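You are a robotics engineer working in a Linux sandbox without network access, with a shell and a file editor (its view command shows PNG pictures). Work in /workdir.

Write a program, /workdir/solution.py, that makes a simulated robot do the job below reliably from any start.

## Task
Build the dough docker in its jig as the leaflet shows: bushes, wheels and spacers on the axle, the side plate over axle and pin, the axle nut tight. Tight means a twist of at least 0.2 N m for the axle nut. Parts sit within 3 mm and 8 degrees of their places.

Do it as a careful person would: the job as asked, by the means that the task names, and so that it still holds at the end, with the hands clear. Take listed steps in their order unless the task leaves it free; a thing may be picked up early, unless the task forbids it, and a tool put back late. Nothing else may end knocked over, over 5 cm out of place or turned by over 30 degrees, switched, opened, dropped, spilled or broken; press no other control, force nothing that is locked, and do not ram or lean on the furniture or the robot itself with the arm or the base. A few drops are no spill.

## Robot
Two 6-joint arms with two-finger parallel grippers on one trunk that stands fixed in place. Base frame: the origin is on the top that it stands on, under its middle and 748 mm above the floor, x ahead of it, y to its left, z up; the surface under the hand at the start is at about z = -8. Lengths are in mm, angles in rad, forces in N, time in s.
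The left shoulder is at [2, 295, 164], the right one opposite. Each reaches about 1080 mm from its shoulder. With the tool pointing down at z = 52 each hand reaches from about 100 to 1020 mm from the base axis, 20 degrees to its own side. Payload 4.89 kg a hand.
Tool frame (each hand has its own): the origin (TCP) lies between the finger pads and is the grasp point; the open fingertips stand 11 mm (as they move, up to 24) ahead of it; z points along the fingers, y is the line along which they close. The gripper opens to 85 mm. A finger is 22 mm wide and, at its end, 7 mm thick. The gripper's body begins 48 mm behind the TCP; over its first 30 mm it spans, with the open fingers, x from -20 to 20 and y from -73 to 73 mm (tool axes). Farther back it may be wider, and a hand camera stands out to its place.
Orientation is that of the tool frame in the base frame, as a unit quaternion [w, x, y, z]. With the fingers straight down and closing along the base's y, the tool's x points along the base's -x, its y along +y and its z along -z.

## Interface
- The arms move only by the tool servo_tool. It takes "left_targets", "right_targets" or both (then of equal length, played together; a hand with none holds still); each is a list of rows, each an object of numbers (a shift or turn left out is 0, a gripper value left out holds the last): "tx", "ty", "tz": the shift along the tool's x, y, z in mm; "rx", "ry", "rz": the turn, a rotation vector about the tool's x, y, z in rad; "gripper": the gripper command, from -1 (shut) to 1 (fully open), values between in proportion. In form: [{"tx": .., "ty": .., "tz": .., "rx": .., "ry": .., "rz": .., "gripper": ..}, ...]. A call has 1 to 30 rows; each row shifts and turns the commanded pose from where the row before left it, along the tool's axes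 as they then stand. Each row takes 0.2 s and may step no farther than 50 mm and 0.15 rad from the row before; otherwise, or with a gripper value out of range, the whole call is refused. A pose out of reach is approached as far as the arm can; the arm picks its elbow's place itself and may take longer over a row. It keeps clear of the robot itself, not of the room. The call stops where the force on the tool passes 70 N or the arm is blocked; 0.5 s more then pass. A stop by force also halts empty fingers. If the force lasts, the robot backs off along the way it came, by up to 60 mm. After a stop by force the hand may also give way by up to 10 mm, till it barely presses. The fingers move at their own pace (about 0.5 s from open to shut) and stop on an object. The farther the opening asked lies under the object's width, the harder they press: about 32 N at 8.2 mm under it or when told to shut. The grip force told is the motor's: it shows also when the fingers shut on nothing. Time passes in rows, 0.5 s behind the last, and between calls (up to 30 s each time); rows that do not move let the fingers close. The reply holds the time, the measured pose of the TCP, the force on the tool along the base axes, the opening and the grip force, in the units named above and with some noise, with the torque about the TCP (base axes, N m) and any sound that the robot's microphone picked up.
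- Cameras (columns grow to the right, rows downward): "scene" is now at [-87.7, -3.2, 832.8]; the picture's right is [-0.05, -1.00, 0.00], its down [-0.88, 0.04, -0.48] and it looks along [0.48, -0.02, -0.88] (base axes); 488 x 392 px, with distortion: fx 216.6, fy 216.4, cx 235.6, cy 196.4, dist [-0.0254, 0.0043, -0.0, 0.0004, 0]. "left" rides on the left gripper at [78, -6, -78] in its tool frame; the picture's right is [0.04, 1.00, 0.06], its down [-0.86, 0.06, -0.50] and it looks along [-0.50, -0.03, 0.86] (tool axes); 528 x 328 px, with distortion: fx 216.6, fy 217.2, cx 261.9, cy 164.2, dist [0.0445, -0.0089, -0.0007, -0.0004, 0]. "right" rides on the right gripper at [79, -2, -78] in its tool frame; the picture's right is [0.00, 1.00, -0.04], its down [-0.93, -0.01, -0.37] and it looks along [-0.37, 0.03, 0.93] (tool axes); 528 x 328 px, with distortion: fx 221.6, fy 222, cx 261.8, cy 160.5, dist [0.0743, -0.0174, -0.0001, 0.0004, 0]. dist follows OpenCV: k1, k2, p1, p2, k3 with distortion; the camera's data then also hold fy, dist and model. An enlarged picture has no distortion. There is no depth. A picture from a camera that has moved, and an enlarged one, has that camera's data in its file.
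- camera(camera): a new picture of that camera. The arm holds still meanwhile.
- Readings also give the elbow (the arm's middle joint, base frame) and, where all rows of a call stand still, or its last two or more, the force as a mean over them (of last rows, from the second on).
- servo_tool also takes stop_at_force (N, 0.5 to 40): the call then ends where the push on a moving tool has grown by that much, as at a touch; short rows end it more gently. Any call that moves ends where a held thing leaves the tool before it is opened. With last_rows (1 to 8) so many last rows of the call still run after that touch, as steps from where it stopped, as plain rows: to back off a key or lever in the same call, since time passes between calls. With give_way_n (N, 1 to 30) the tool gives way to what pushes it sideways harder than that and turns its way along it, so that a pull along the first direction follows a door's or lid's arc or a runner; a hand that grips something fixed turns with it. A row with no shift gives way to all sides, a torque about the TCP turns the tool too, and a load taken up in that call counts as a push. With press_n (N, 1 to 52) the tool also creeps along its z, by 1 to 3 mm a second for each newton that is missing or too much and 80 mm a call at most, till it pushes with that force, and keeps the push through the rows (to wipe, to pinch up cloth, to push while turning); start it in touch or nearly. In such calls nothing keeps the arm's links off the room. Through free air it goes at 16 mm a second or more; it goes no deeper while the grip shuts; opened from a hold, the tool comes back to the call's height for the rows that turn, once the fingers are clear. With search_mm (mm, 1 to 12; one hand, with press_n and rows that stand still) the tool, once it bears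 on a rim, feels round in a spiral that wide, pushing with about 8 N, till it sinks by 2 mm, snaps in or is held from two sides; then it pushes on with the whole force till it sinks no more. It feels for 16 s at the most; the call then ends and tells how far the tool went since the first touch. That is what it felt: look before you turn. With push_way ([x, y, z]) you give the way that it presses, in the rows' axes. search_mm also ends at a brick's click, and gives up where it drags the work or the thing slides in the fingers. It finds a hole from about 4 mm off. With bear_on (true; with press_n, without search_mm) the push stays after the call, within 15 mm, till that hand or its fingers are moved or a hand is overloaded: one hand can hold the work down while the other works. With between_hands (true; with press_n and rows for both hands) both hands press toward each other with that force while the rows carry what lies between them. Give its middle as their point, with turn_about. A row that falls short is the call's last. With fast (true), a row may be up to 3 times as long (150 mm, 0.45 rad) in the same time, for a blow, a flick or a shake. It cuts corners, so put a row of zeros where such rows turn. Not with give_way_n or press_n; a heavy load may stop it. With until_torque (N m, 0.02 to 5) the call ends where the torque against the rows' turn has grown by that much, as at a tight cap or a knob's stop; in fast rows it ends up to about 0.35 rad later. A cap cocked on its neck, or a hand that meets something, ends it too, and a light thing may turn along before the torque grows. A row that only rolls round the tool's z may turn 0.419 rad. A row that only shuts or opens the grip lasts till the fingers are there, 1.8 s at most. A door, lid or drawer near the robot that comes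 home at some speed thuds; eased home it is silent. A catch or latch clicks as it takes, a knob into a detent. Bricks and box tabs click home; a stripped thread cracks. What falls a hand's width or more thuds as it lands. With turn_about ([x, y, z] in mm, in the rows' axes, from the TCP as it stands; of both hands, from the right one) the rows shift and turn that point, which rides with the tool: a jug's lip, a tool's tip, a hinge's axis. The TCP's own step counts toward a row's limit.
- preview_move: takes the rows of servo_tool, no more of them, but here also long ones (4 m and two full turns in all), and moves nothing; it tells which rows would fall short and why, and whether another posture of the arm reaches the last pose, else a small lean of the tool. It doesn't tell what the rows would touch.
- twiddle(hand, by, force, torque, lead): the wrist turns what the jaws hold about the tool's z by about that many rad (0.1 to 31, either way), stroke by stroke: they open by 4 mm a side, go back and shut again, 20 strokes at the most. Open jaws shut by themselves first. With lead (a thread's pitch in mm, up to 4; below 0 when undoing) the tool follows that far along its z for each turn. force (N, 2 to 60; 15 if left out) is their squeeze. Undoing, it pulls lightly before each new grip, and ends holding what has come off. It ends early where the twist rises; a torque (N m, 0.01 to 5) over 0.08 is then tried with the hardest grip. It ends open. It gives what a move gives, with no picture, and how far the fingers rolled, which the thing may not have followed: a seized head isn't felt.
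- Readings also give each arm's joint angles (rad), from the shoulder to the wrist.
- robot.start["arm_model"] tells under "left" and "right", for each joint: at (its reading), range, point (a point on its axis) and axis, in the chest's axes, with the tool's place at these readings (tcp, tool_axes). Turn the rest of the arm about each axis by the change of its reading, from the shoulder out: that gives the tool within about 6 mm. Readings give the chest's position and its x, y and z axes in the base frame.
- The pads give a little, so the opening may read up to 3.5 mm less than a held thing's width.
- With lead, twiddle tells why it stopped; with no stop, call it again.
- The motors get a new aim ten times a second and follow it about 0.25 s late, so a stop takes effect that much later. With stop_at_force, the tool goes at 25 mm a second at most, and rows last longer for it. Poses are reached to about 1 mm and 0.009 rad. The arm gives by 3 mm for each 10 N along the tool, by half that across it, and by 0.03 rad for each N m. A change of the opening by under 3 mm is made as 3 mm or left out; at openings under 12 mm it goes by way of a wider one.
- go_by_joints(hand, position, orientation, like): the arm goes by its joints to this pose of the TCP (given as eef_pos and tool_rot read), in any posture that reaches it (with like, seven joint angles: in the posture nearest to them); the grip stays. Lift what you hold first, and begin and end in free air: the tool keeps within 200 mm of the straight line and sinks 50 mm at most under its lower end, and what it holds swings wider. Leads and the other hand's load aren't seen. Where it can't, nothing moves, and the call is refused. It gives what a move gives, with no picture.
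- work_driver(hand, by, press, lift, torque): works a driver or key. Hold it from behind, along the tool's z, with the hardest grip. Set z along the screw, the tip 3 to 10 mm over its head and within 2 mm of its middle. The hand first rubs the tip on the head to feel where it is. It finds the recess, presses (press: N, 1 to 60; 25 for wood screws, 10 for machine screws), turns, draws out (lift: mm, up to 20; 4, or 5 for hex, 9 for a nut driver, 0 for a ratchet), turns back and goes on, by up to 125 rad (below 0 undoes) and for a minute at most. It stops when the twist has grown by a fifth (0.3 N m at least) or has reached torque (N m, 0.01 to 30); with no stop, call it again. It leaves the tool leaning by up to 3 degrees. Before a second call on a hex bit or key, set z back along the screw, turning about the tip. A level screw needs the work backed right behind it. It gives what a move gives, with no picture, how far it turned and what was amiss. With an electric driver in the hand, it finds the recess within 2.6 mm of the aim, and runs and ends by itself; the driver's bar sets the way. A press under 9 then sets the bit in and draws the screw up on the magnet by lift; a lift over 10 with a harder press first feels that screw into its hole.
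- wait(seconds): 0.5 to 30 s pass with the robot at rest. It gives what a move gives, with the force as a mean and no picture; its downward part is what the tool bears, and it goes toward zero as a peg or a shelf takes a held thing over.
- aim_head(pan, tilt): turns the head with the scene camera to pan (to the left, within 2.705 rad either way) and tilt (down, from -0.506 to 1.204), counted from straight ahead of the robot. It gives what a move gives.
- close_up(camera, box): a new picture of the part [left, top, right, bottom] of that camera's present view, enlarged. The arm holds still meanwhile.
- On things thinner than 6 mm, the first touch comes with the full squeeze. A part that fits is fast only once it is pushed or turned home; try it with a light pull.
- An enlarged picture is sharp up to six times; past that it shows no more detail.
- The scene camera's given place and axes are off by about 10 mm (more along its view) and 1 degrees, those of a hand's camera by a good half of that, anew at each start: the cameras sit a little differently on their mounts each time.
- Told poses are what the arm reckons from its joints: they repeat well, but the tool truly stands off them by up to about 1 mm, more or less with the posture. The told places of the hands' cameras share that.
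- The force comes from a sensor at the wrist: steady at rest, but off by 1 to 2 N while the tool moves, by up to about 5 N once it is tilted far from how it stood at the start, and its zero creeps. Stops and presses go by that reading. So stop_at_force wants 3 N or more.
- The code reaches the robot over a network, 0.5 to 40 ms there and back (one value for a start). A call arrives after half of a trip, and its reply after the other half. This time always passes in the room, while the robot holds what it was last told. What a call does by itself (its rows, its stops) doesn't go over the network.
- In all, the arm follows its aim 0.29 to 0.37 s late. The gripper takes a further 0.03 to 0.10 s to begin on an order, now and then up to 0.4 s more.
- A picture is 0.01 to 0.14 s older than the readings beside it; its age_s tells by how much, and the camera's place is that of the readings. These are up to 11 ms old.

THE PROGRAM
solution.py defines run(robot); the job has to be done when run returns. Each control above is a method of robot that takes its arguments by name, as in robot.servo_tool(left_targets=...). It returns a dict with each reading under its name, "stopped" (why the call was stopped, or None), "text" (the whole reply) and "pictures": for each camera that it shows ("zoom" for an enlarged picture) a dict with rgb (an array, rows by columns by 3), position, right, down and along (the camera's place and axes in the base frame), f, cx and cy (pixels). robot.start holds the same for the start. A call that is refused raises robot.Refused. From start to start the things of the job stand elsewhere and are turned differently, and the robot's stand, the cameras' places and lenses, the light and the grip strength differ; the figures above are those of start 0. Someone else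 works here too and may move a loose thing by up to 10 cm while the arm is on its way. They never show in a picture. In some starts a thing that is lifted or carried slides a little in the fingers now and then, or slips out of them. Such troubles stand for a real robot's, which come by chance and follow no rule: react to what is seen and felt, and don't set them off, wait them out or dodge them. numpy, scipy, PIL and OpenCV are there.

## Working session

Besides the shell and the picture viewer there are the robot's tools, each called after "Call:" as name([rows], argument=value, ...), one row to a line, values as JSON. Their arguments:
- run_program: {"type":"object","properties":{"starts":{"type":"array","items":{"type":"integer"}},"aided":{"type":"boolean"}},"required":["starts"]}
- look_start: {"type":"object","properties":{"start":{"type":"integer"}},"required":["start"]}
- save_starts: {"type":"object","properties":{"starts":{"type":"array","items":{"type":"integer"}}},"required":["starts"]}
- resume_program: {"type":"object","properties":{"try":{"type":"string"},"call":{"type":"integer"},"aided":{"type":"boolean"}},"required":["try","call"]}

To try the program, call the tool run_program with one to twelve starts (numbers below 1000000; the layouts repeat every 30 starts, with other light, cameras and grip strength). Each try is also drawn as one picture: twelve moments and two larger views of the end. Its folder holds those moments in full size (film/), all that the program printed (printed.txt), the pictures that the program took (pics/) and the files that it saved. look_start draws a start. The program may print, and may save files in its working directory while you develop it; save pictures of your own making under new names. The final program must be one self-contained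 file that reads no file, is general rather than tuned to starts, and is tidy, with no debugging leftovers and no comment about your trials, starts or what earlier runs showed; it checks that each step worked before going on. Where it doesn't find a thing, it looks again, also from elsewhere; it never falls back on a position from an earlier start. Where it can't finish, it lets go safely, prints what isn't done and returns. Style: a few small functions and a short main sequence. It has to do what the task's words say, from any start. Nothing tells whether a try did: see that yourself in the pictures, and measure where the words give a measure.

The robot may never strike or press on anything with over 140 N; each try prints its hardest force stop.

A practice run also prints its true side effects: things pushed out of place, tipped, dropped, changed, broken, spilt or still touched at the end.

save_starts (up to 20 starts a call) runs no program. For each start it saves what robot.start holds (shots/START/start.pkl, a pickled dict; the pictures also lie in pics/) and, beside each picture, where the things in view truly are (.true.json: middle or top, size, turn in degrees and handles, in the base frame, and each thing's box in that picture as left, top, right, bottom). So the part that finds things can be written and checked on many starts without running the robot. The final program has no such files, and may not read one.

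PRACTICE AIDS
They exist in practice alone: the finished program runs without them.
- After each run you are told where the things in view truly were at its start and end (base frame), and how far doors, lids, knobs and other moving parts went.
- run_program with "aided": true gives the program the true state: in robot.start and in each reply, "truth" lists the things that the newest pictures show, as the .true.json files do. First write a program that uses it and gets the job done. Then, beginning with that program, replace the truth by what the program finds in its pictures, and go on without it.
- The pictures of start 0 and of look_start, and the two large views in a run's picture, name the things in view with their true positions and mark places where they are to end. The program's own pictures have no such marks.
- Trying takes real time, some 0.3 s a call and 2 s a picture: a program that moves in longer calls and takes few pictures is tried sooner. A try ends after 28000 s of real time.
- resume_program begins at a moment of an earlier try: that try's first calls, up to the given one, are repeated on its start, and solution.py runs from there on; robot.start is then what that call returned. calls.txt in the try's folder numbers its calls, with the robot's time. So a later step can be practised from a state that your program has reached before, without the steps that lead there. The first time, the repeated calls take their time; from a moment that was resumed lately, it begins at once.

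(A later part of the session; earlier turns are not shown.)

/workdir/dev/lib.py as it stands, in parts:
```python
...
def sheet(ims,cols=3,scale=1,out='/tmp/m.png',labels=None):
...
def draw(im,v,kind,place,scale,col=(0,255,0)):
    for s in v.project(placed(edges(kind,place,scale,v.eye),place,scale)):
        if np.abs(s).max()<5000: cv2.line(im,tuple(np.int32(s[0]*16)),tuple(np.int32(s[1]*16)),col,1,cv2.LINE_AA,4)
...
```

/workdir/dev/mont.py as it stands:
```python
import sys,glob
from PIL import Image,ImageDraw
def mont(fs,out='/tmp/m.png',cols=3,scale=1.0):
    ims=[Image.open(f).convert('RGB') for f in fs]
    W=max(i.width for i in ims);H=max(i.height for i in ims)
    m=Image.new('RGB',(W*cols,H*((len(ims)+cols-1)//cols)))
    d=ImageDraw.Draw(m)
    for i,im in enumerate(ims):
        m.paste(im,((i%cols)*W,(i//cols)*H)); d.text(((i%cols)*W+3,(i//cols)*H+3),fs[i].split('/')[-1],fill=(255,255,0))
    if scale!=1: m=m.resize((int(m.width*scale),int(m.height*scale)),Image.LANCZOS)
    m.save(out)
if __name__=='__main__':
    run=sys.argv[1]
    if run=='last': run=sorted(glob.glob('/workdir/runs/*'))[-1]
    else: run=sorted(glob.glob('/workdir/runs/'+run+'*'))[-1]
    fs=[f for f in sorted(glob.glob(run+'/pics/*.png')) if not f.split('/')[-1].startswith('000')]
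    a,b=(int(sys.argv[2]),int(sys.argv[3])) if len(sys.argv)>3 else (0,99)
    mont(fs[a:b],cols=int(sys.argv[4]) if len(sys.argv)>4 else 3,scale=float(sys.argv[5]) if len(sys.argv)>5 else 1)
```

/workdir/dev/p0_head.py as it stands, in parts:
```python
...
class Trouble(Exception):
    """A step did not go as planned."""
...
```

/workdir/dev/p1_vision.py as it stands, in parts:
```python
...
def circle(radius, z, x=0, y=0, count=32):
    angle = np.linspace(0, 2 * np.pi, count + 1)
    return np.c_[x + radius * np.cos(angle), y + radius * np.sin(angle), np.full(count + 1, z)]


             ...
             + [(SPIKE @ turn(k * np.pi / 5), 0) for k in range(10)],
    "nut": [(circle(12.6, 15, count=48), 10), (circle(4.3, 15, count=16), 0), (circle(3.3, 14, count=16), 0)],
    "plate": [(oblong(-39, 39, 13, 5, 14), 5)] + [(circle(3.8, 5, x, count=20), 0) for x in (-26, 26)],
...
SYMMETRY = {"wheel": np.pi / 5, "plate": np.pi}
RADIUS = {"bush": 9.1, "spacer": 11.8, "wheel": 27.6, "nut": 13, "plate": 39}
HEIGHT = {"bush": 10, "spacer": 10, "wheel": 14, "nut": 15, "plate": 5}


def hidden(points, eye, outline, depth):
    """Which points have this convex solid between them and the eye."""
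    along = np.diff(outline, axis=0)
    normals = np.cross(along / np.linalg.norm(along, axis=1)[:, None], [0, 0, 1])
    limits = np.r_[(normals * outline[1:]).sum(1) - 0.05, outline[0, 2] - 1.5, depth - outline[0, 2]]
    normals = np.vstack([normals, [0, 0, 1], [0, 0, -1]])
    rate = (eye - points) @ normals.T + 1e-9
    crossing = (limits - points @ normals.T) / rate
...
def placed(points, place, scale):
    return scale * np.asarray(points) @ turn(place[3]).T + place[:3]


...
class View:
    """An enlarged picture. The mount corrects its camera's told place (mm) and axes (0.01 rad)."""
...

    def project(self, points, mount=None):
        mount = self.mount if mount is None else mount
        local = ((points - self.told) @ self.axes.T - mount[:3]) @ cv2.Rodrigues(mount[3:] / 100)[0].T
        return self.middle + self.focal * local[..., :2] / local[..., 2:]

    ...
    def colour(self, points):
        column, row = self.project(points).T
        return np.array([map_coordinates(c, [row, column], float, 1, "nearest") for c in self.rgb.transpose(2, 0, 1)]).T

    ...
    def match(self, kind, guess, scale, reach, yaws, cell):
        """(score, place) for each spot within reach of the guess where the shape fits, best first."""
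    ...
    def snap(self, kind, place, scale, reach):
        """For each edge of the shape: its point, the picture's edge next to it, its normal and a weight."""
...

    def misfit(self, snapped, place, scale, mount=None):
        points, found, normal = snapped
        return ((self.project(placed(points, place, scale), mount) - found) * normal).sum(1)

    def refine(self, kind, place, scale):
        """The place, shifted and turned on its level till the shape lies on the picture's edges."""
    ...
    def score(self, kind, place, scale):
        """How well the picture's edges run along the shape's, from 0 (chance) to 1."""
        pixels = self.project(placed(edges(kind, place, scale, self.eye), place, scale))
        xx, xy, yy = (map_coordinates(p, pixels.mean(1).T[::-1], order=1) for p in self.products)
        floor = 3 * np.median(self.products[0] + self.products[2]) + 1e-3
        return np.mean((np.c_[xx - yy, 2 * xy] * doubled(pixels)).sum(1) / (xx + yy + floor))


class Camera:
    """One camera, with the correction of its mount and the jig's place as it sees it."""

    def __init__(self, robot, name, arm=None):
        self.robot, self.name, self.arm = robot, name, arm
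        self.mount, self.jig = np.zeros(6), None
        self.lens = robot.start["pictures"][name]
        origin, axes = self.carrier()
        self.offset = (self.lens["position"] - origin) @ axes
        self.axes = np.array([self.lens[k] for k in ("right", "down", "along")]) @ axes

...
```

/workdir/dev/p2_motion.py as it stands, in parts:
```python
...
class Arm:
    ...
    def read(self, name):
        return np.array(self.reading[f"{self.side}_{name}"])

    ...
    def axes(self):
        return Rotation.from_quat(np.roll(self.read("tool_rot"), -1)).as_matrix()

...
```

View /tmp/m.png

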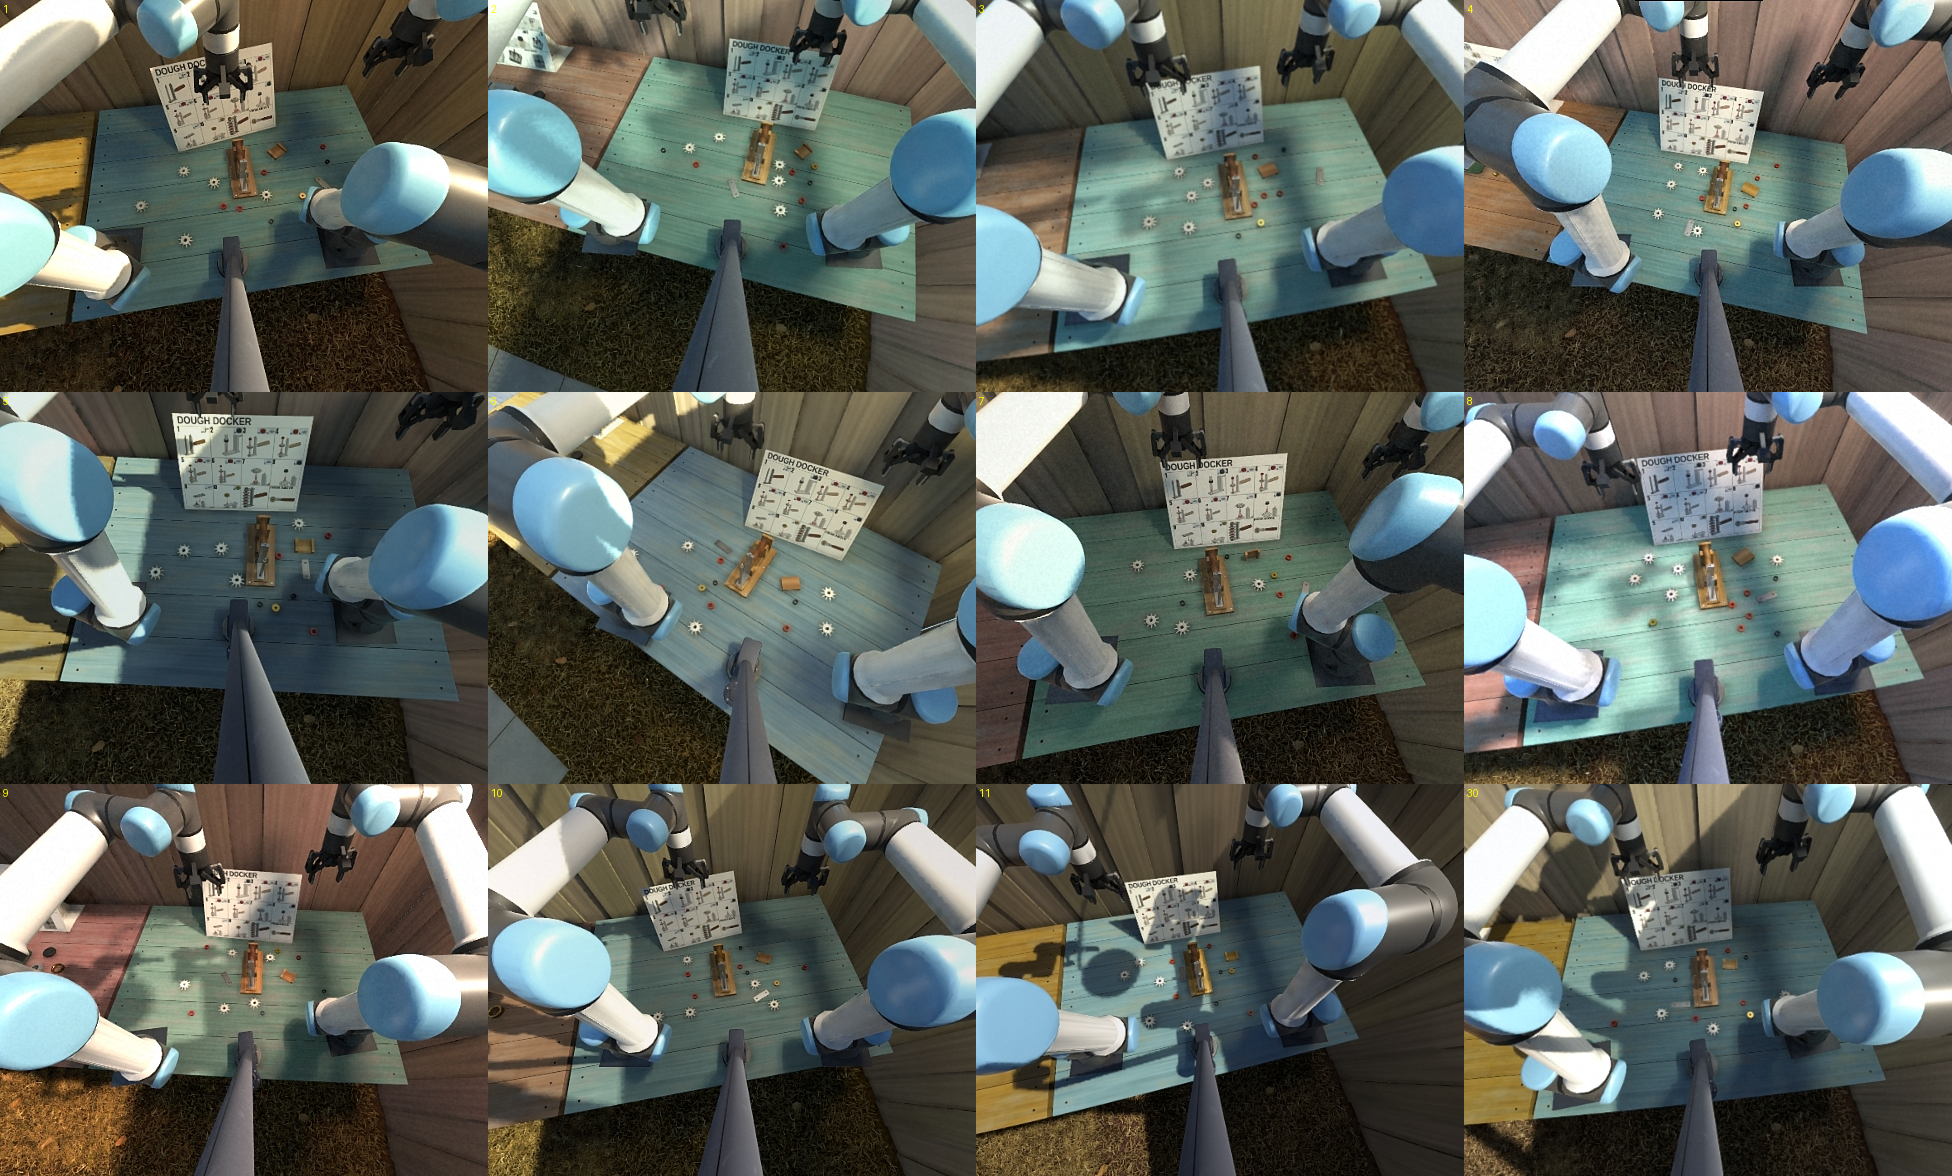

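```bash
cd /workdir && python3 - <<'E'
import re
s=open('dev/p1_vision.py').read()
s=s.replace('''HEIGHT = {"bush": 10, "spacer": 10, "wheel": 14, "nut": 15, "plate": 5}
''','''HEIGHT = {"bush": 10, "spacer": 10, "wheel": 14, "nut": 15, "plate": 5}

# How a part is known: the least score of its edges, a radius at which its top face shows, and that
# face's limits in log(red / green), log(green / blue) and log(brightness / that of its surroundings).
LOOKS = {"bush": (0.5, 8, (-0.45, -0.4, -9), (0.3, 0.4, -0.15)),
         "spacer": (0.55, 9.4, (0.5, -9, -9), (9, 9, 9)),
         "wheel": (0.5, 12, (-0.4, -0.4, -9), (0.3, 0.4, 9)),
         "nut": (0.6, 8.5, (-0.25, 0.2, -9), (0.5, 9, 9)),
         "plate": (0.66, 9, (-0.6, -0.6, -9), (0.2, 0.3, 9))}
''')
s=s.replace('''

class Camera:''','''
    def resembles(self, kind, place, scale):
        least, radius, low, high = LOOKS[kind]
        face, around = (np.median(self.colour(placed(ring, place, scale)), 0) + 5
                        for ring in (circle(radius, HEIGHT[kind]), circle(RADIUS[kind] + 10, 0)))
        tint = np.log([face[0] / face[1], face[1] / face[2], face.sum() / around.sum()])
        return (tint > low).all() and (tint < high).all() and self.score(kind, place, scale) > least

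    def spot(self, kind, guess, scale, reach):
        """The places near the guess, on its level, where this kind of part may lie, best first."""
        yaws = np.arange(0, SYMMETRY.get(kind, 0.01), 0.08)
        found = self.match(kind, guess, scale, reach, yaws, 0.8 if reach > 30 else 0.4)
        return [self.refine(kind, place, scale) for score, place in found if score > min(0.4, found[0][0] - 1e-6)]


def calibrate(sightings, jig, scale, doubt):
    """Fit a camera's mount to its (view, kind) sightings of jig and frame; give their places and scale.

    The doubt, from 0 to 1, tells how far the given place and scale may be changed for that.
    """
    spread = np.r_[7, 7, 10, 1.2, 1.2, 1.2, doubt * np.array([30, 30, 8, 0.1, 0.04, 1, 1, 0, 0.01])]
    prior, fit = np.r_[np.zeros(6), jig, scale, np.zeros(4)], np.zeros(15)

    def unpack(x):
        x = prior + x * spread
        sightings[0][0].mount[:] = x[:6]
        return {"jig": x[6:10], "frame": x[6:10] + x[11:]}, x[10]

    def misfit(x):
        places, size = unpack(x)
        return np.concatenate([view.misfit(snapped, places[kind], size) for (view, kind), snapped
                               in zip(sightings, snaps)] + [np.repeat(x * reach / 3, 16)])

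    for search, reach in ((50, 5), (0, 4), (20, 4), (0, 3), (8, 3), (0, 2), (0, 1.5), (0, 1.5)):
        (places, scale), snaps = unpack(fit), []
        for view, kind in sightings:
            place = places[kind]
            if search:
                yaws = place[3] + np.linspace(-1, 1, 9) * search / 600
                place = view.match(kind, place, scale, search, yaws, 1.2 if kind == "jig" else 0.5)[0][1]
            snaps.append(view.snap(kind, place, scale, reach))
        fit = least_squares(misfit, fit, loss="soft_l1" if search else "cauchy", f_scale=reach / 2).x
    places, scale = unpack(fit)
    if np.mean([view.score(kind, places[kind], scale) for view, kind in sightings]) < 0.45:
        raise Trouble("the pictures of the jig do not agree")
    return places, scale


class Camera:''')
s=s.replace('''    def project(self, points, mount=None):
        mount = self.mount if mount is None else mount
        local = ((points - self.told) @ self.axes.T - mount[:3]) @ cv2.Rodrigues(mount[3:] / 100)[0].T
''','''    def project(self, points):
        local = (points - self.eye) @ self.axes.T @ cv2.Rodrigues(self.mount[3:] / 100)[0].T
''')
s=s.replace('''    def misfit(self, snapped, place, scale, mount=None):
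        points, found, normal = snapped
        return ((self.project(placed(points, place, scale), mount) - found) * normal).sum(1)''','''    def misfit(self, snapped, place, scale):
        points, found, normal = snapped
        return ((self.project(placed(points, place, scale)) - found) * normal).sum(1)''')
open('dev/p1_vision.py','w').write(s)
E
cat > /tmp/b.py <<'E'
exec(open('/workdir/dev/lib.py').read())
d=pickle.load(open('/workdir/dev/d4.pkl','rb'))['data']
sheet([x['pic']['rgb'] for x in d],5,0.72,labels=[x['name'] for x in d])
E
python3 /tmp/b.py; ls runs/00[2-6]*/pics | grep -c png; cat runs/006_start0/printed.txt | cut -c1-330 | tail -32
```

```text
123
grip bush t 10.9 [364.4, 50.6, 17.7] [0.0, 0.001, 1.0, 0.0] F [-1.0, 0.7, 0.3] T [-0.1, -0.15, 0.01] gap 17.6 31.8 stop None []
above t 15.7 [251.8, -62.1, 185.4] [-0.002, 0.047, 0.999, 0.001] F [-0.1, 0.9, 0.3] T [-0.13, -0.03, 0.02] gap 17.6 31.9 stop None []
down t 24.4 [252.2, -61.8, 112.0] [-0.002, 0.047, 0.999, 0.001] F [0.0, 0.9, 0.0] T [-0.12, -0.02, 0.01] gap 17.6 32.0 stop None []
open t 25.5 [252.1, -61.8, 112.0] [0.003, 0.047, 0.999, 0.001] F [0.3, 0.5, 0.3] T [-0.08, 0.04, 0.0] gap 29.6 0.1 stop None []
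up t 27.3 [252.0, -62.0, 213.5] [0.003, 0.048, 0.999, 0.002] F [-0.5, 0.6, -0.8] T [-0.09, -0.09, 0.0] gap 29.6 0.2 stop None []
grip wheel t 34.2 [224.7, 121.1, 14.9] [-0.002, -0.18, 0.984, 0.0] F [-0.2, 1.3, -0.2] T [-0.19, -0.03, 0.03] gap 51.1 32.1 stop None []
above t 39.2 [252.4, -62.0, 182.4] [-0.001, 0.047, 0.999, 0.001] F [-0.3, 0.3, -0.4] T [-0.05, -0.07, 0.04] gap 51.1 32.2 stop None []
down t 47.7 [252.4, -61.7, 110.9] [-0.001, 0.047, 0.999, 0.001] F [0.1, 0.0, 0.3] T [-0.02, -0.01, 0.02] gap 51.1 31.6 stop None []
open t 48.8 [252.4, -61.7, 110.9] [-0.001, 0.047, 0.999, 0.001] F [0.0, 0.3, 0.3] T [-0.05, -0.01, 0.02] gap 62.8 0.1 stop None []
up t 50.6 [251.2, -61.8, 213.7] [-0.001, 0.047, 0.999, 0.001] F [0.5, 1.1, -0.7] T [-0.16, 0.06, -0.01] gap 62.8 0.1 stop None []
grip spacer t 56.5 [178.0, -5.9, 18.0] [0.001, 0.003, 1.0, 0.0] F [-0.2, 0.6, 1.8] T [-0.13, 0.0, 0.01] gap 23.0 32.0 stop None []
above t 61.1 [251.3, -61.5, 186.1] [0.0, 0.049, 0.999, 0.002] F [-0.5, 0.6, 0.4] T [-0.09, -0.07, 0.0] gap 23.0 31.6 stop None []
down t 70.0 [252.0, -61.9, 113.9] [0.0, 0.049, 0.999, 0.002] F [0.5, 1.0, 0.7] T [-0.16, 0.06, 0.02] gap 23.0 31.9 stop None []
open t 71.1 [252.0, -61.9, 113.9] [0.0, 0.049, 0.999, 0.002] F [0.5, 1.0, 0.4] T [-0.15, 0.05, 0.02] gap 35.1 0.1 stop None []
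up t 72.9 [250.9, -61.2, 214.1] [0.0, 0.049, 0.999, 0.002] F [-0.6, 0.8, -0.2] T [-0.12, -0.1, -0.01] gap 35.1 0.1 stop None []
grip plate t 80.4 [249.1, 42.5, 17.4] [0.0, -0.654, 0.756, -0.001] F [-0.2, 0.0, 0.6] T [-0.03, -0.04, 0.02] gap 25.4 31.9 stop None []
above t 86.6 [275.6, -64.0, 184.1] [0.001, 0.052, 0.999, -0.002] F [-0.1, 0.2, 0.3] T [-0.03, -0.04, 0.01] gap 25.4 31.9 stop None []
down t 90.7 [276.3, -63.9, 164.3] [0.0, 0.052, 0.999, -0.002] F [0.1, 1.1, 1.4] T [-0.15, -0.01, 0.01] gap 25.4 31.4 stop stopped in row 18 (right hand): the force on the tool changed by as much as was asked; the commanded pose now lies on the row's line, as far along as the tool got []
grip nut t 99.1 [155.5, -218.2, 18.8] [-0.15, 0.002, 0.989, -0.001] F [-0.1, 1.0, -0.5] T [-0.16, 0.02, 0.09] gap 25.0 31.6 stop None []
put t 106.5 [266.3, -189.5, 18.8] [-0.15, 0.002, 0.989, -0.001] F [0.6, 0.6, 0.5] T [-0.06, 0.02, 0.07] gap 25.0 31.2 stop stopped in row 10 (right hand): the force on the tool changed by as much as was asked; the commanded pose now lies on the row's line, as far along as the tool got []
grip nut2 t 115.0 [259.1, -190.5, 19.8] [-0.003, 0.001, 1.0, 0.001] F [0.8, 0.8, 1.8] T [-0.12, 0.09, 0.0] gap 24.6 31.8 stop None []
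above t 119.8 [251.6, -62.5, 189.0] [-0.001, 0.051, 0.999, -0.001] F [0.8, 0.3, 0.1] T [-0.05, 0.11, 0.01] gap 24.6 31.8 stop None []
down t 123.4 [251.4, -62.2, 177.4] [-0.001, 0.051, 0.999, -0.001] F [-0.2, 1.2, 0.9] T [-0.19, -0.03, 0.0] gap 24.6 31.4 stop stopped in row 15 (right hand): the force on the tool changed by as much as was asked; the commanded pose now lies on the row's line, as far along as the tool got []
tw t 185.4 [251.0, -62.1, 174.7] [0.001, 0.798, 0.603, 0.003] F [0.1, 1.2, 0.7] T [-0.17, -0.01, 0.01] gap 37.1 0.1 stop None ['fingers rolled: 17.453', 'strokes: 7']
tw t 246.1 [251.5, -61.9, 170.9] [0.0, 0.797, 0.604, -0.006] F [0.7, 0.2, -0.2] T [-0.03, 0.07, 0.01] gap 35.9 0.0 stop None ['fingers rolled: 15.708', 'strokes: 6']
tw t 282.7 [251.6, -61.4, 170.3] [0.0, 0.143, 0.99, -0.002] F [0.2, 0.5, 0.1] T [-0.07, 0.0, 0.0] gap 35.9 0.2 stop the twist at the wrist rose to the torque asked for ['fingers rolled: 5.219', 'strokes: 4']
```

View /tmp/m.png

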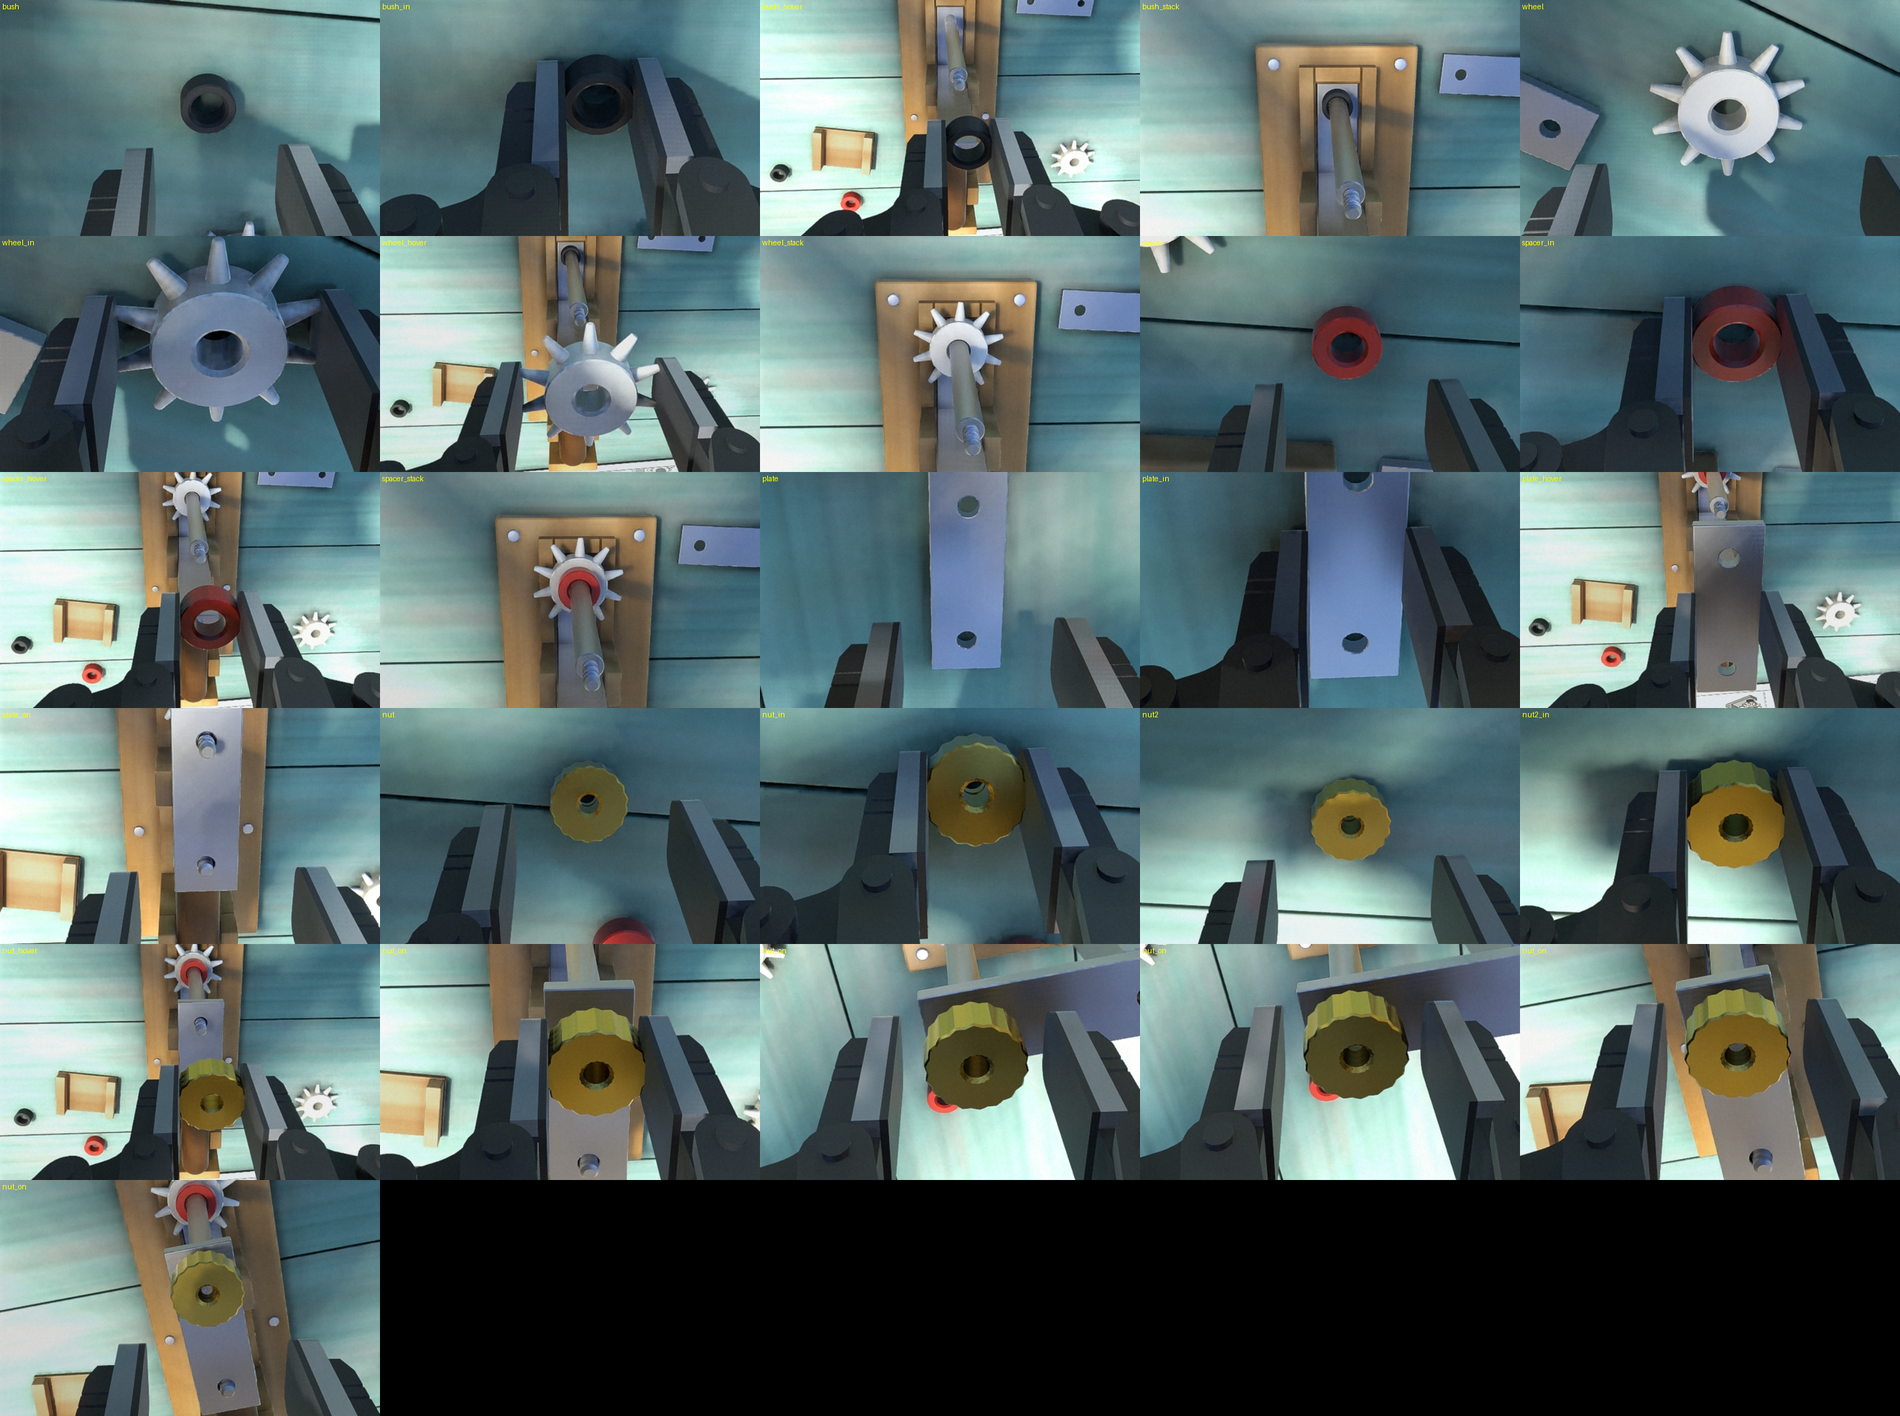

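```bash
cd /workdir && cat > /tmp/b.py <<'E'
exec(open('/workdir/dev/lib.py').read())
d=pickle.load(open('/workdir/dev/d4.pkl','rb'))['data']
m=np.array([-7.3,5,-3,-1.35,-0.9,-0.65]); sc=0.964; T=-8; ims=[];lab=[]
seat={'bush':21.3,'wheel':31.3,'spacer':45.3,'plate':151.8,'nut':156.8}
for x in d:
    v=View(x['pic'],m); n=x['name'].split('_'); kind=n[0].rstrip('2'); p,R=x['pose']
    g=np.r_[x['X'][:2],T,0]
    if n[-1]=='in': dz=p[2]-T
    if n[-1]=='hover': g=np.r_[p[:2],p[2]-dz,0]
    if n[-1] in('stack','on'): g[2]=T+sc*seat[kind]
    t=time.time(); pl=v.spot(kind,g,sc,12)[0]; t=time.time()-t
    zs=[]
    for z in (-9,-6,-3,-1.5,0,1.5,3,6,9):
        q=v.spot(kind,g+[0,0,z,0],sc,14)[0]; zs.append(v.score(kind,q,sc))
    print('%-13s'%x['name'],'%.2f'%t,pl-g,v.resembles(kind,pl,sc),np.array(zs))
    im=v.rgb.copy(); draw(im,v,kind,pl,sc); ims.append(im); lab.append(x['name'])
sheet(ims[:25],5,0.72,labels=lab)
E
python3 /tmp/b.py
```

```text
bush          0.01 [-0.78 -0.16  0.    0.  ] True [0.62 0.62 0.84 0.86 0.88 0.89 0.89 0.86 0.77]
bush_in       0.01 [-0.74  0.59  0.    0.  ] True [0.59 0.44 0.64 0.7  0.69 0.67 0.54 0.48 0.55]
bush_hover    0.01 [-0.74  0.35  0.    0.  ] True [0.63 0.68 0.79 0.83 0.83 0.8  0.72 0.58 0.59]
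bush_stack    0.01 [-0.63 -0.22  0.    0.  ] True [0.62 0.64 0.66 0.66 0.66 0.67 0.67 0.67 0.66]
wheel         0.03 [-0.45  0.15  0.    0.37] True [0.46 0.53 0.7  0.78 0.81 0.78 0.71 0.58 0.4 ]
wheel_in      0.03 [-0.35  0.26  0.    0.37] True [0.28 0.36 0.51 0.59 0.65 0.62 0.55 0.36 0.2 ]
wheel_hover   0.03 [-0.36 -0.17  0.    0.54] True [0.32 0.39 0.53 0.6  0.71 0.69 0.61 0.42 0.26]
wheel_stack   0.03 [0.69 0.07 0.   0.47] True [0.6  0.65 0.68 0.69 0.69 0.68 0.67 0.62 0.55]
spacer        0.01 [ 0.49 -0.22  0.    0.  ] True [0.66 0.75 0.87 0.88 0.89 0.91 0.91 0.87 0.66]
spacer_in     0.01 [0.41 0.1  0.   0.  ] True [0.44 0.59 0.77 0.79 0.82 0.82 0.8  0.53 0.43]
spacer_hover  0.01 [ 0.47 -0.03  0.    0.  ] True [0.56 0.68 0.79 0.79 0.78 0.74 0.68 0.52 0.46]
spacer_stack  0.01 [0.25 0.06 0.   0.  ] True [0.65 0.68 0.7  0.7  0.71 0.71 0.7  0.7  0.69]
plate         0.14 [-0.14 -0.15  0.    1.42] True [0.38 0.49 0.64 0.71 0.72 0.71 0.61 0.5  0.34]
plate_in      0.14 [-0.23 -0.27  0.    1.42] False [0.36 0.43 0.51 0.59 0.61 0.55 0.48 0.31 0.23]
plate_hover   0.13 [-0.01 -0.13  0.    3.03] True [0.39 0.48 0.72 0.85 0.81 0.67 0.56 0.35 0.35]
plate_on      0.13 [0.36 0.62 0.   3.04] False [0.33 0.57 0.61 0.62 0.61 0.57 0.55 0.39 0.29]
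nut           0.01 [-6.72 -0.03  0.    0.  ] True [0.57 0.57 0.65 0.7  0.74 0.76 0.79 0.82 0.77]
nut_in        0.01 [-6.7   0.11  0.    0.  ] True [0.44 0.53 0.57 0.62 0.67 0.73 0.75 0.65 0.45]
nut2          0.01 [-0.31  0.49  0.    0.  ] True [0.47 0.53 0.63 0.69 0.73 0.79 0.81 0.83 0.77]
nut2_in       0.01 [-0.28 -0.69  0.    0.  ] True [0.36 0.54 0.7  0.72 0.75 0.79 0.79 0.54 0.43]
nut_hover     0.01 [ 0.35 -0.26  0.    0.  ] True [0.36 0.5  0.59 0.6  0.63 0.64 0.62 0.49 0.43]
nut_on        0.01 [ 5.37 -0.47  0.    0.  ] False [0.3  0.32 0.39 0.4  0.48 0.59 0.66 0.73 0.75]
nut_on        0.01 [-1.11 -3.04  0.    0.  ] False [0.34 0.29 0.31 0.35 0.51 0.54 0.6  0.73 0.63]
nut_on        0.01 [-0.33 -0.58  0.    0.  ] False [0.31 0.34 0.44 0.57 0.59 0.66 0.72 0.72 0.39]
nut_on        0.01 [0.21 0.26 0.   0.  ] True [0.35 0.36 0.55 0.62 0.64 0.73 0.75 0.66 0.38]
nut_on        0.01 [-0.28  0.08  0.    0.  ] True [0.46 0.5  0.6  0.64 0.67 0.71 0.74 0.74 0.68]
```

View /tmp/m.png

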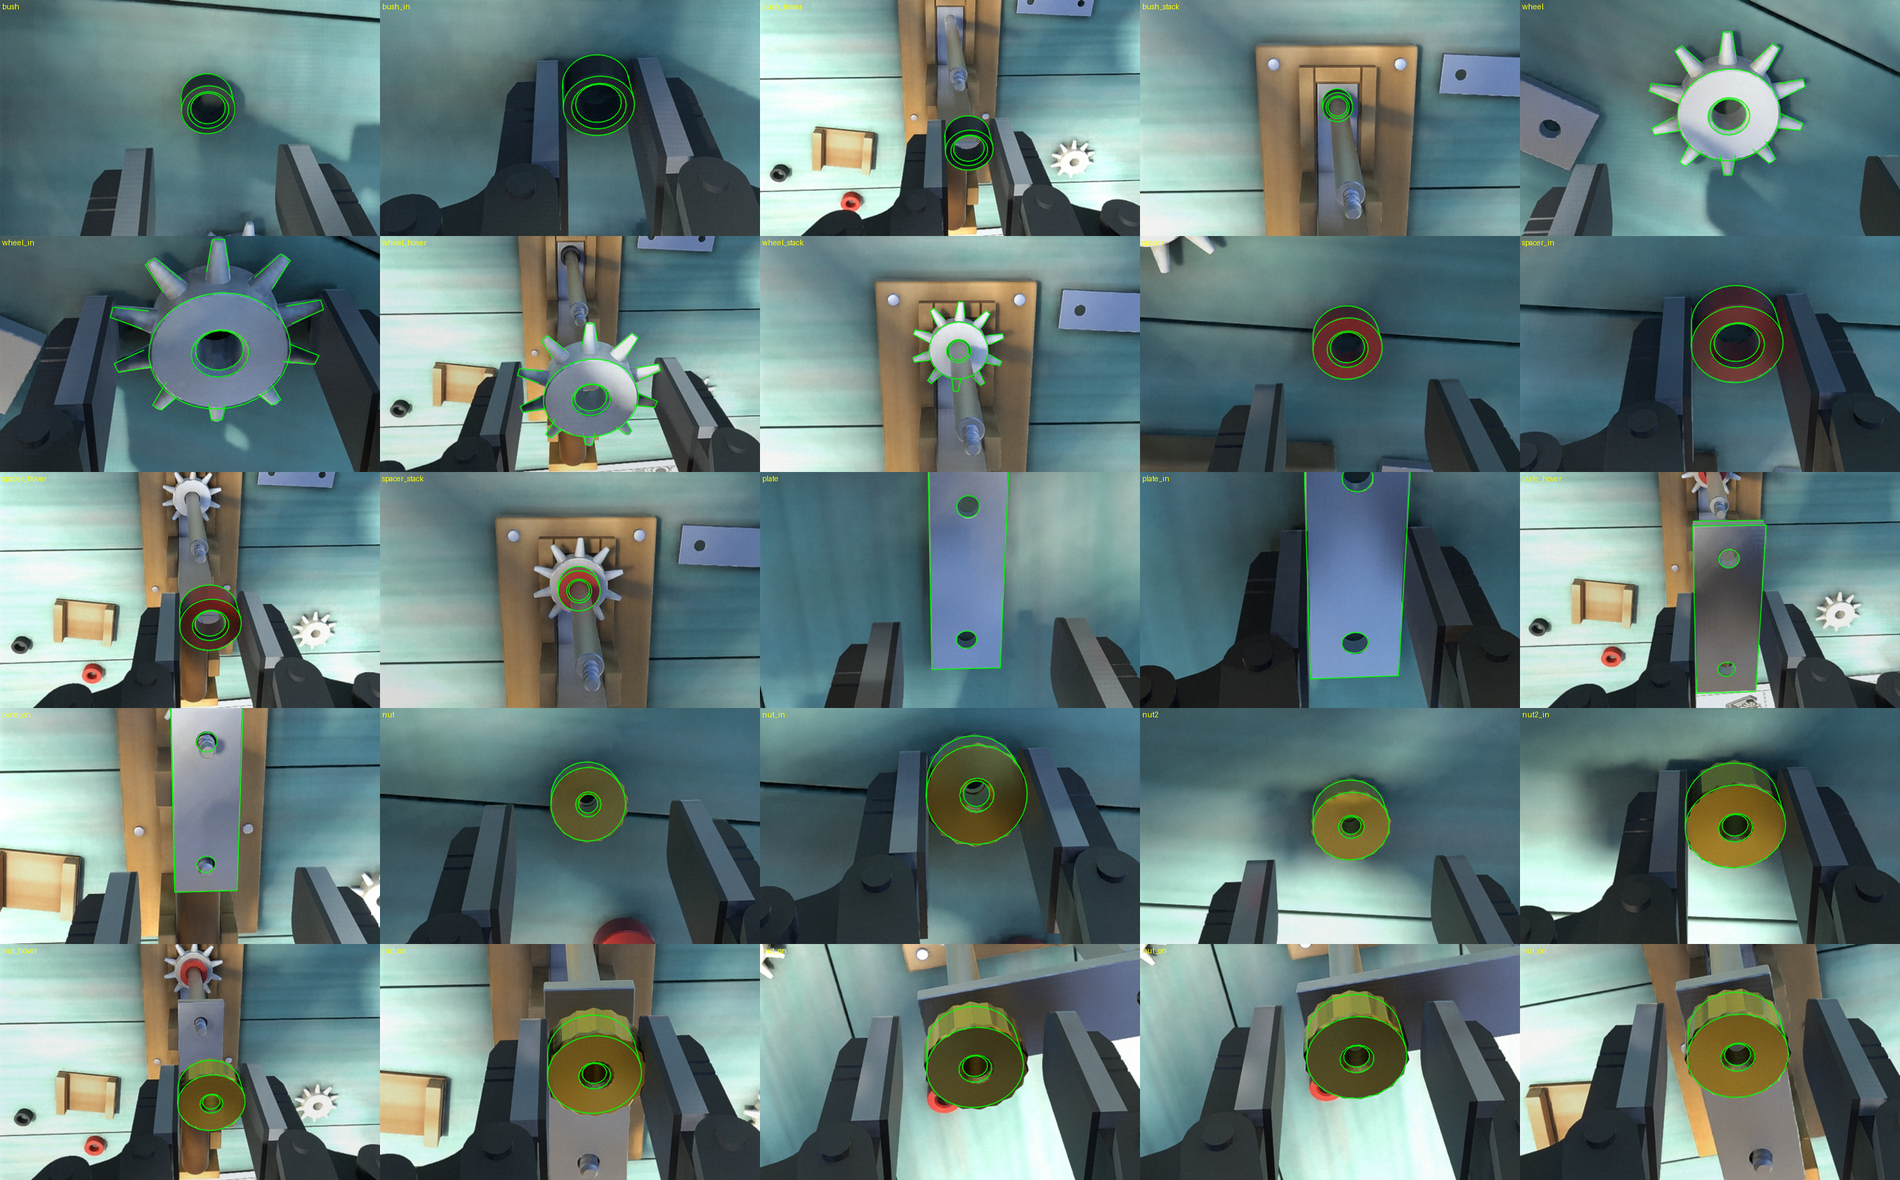

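```bash
cd /workdir && sed -i 's/circle(12.6, 15, count=48)/circle(12.95, 15, count=48)/' dev/p1_vision.py; ls runs/002_start0/pics/*.png runs/003_start0/pics/*.png; python3 dev/mont.py 003 0 12 4 0.7
```

```text
runs/002_start0/pics/000_left.png
runs/002_start0/pics/000_right.png
runs/002_start0/pics/000_scene.png
runs/002_start0/pics/001_zoom.png
runs/002_start0/pics/002_zoom.png
runs/002_start0/pics/003_zoom.png
runs/002_start0/pics/004_zoom.png
runs/002_start0/pics/005_zoom.png
runs/002_start0/pics/006_zoom.png
runs/002_start0/pics/007_zoom.png
runs/002_start0/pics/008_zoom.png
runs/002_start0/pics/009_zoom.png
runs/002_start0/pics/010_zoom.png
runs/002_start0/pics/011_zoom.png
runs/002_start0/pics/012_zoom.png
runs/003_start0/pics/000_left.png
runs/003_start0/pics/000_right.png
runs/003_start0/pics/000_scene.png
runs/003_start0/pics/015_right.png
runs/003_start0/pics/016_zoom.png
runs/003_start0/pics/017_zoom.png
runs/003_start0/pics/018_zoom.png
runs/003_start0/pics/021_zoom.png
runs/003_start0/pics/022_zoom.png
runs/003_start0/pics/025_right.png
runs/003_start0/pics/030_zoom.png
runs/003_start0/pics/035_zoom.png
runs/003_start0/pics/039_zoom.png
runs/003_start0/pics/044_left.png
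runs/003_start0/pics/045_zoom.png
runs/003_start0/pics/050_zoom.png
runs/003_start0/pics/058_left.png
runs/003_start0/pics/059_zoom.png
runs/003_start0/pics/061_zoom.png
runs/003_start0/pics/063_zoom.png
runs/003_start0/pics/064_zoom.png
runs/003_start0/pics/065_zoom.png
```

View /tmp/m.png

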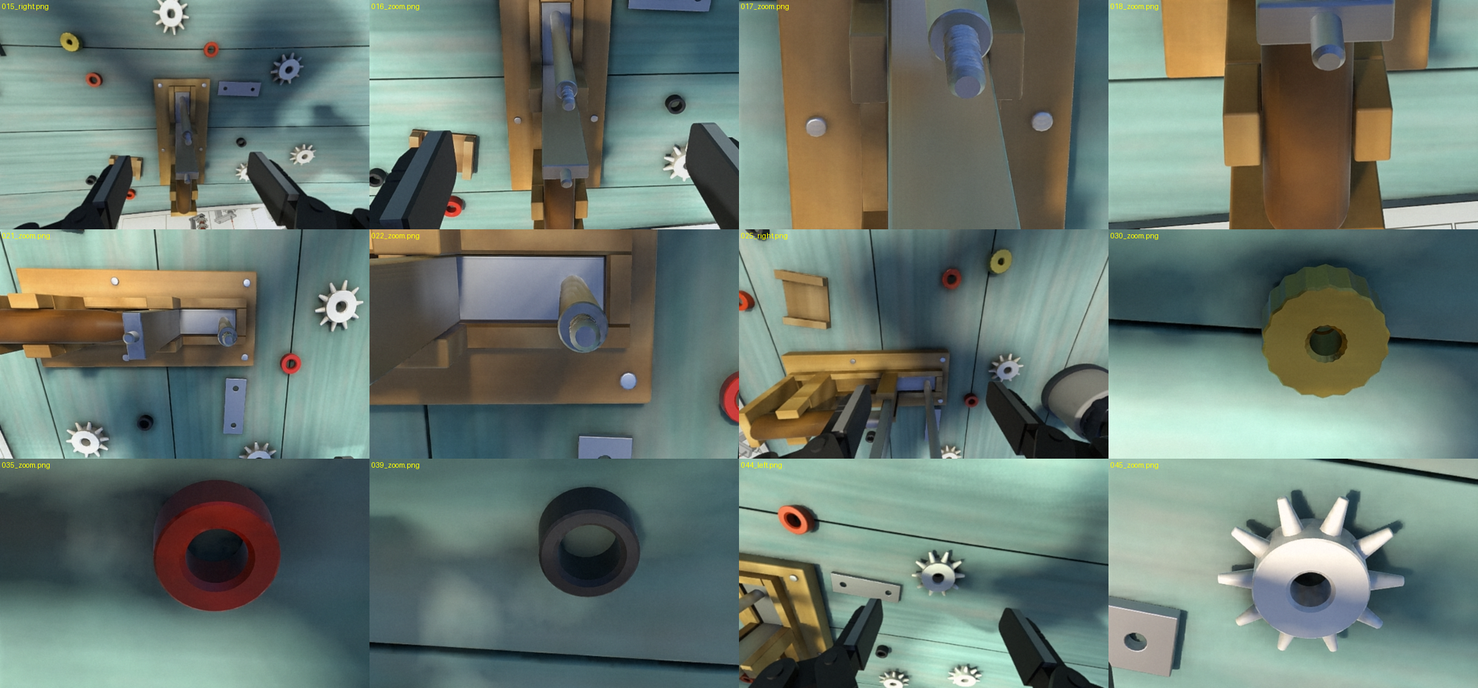

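```bash
cd /workdir && python3 dev/mont.py 003 13 19 3 1.2
```

```text
(no output)
```

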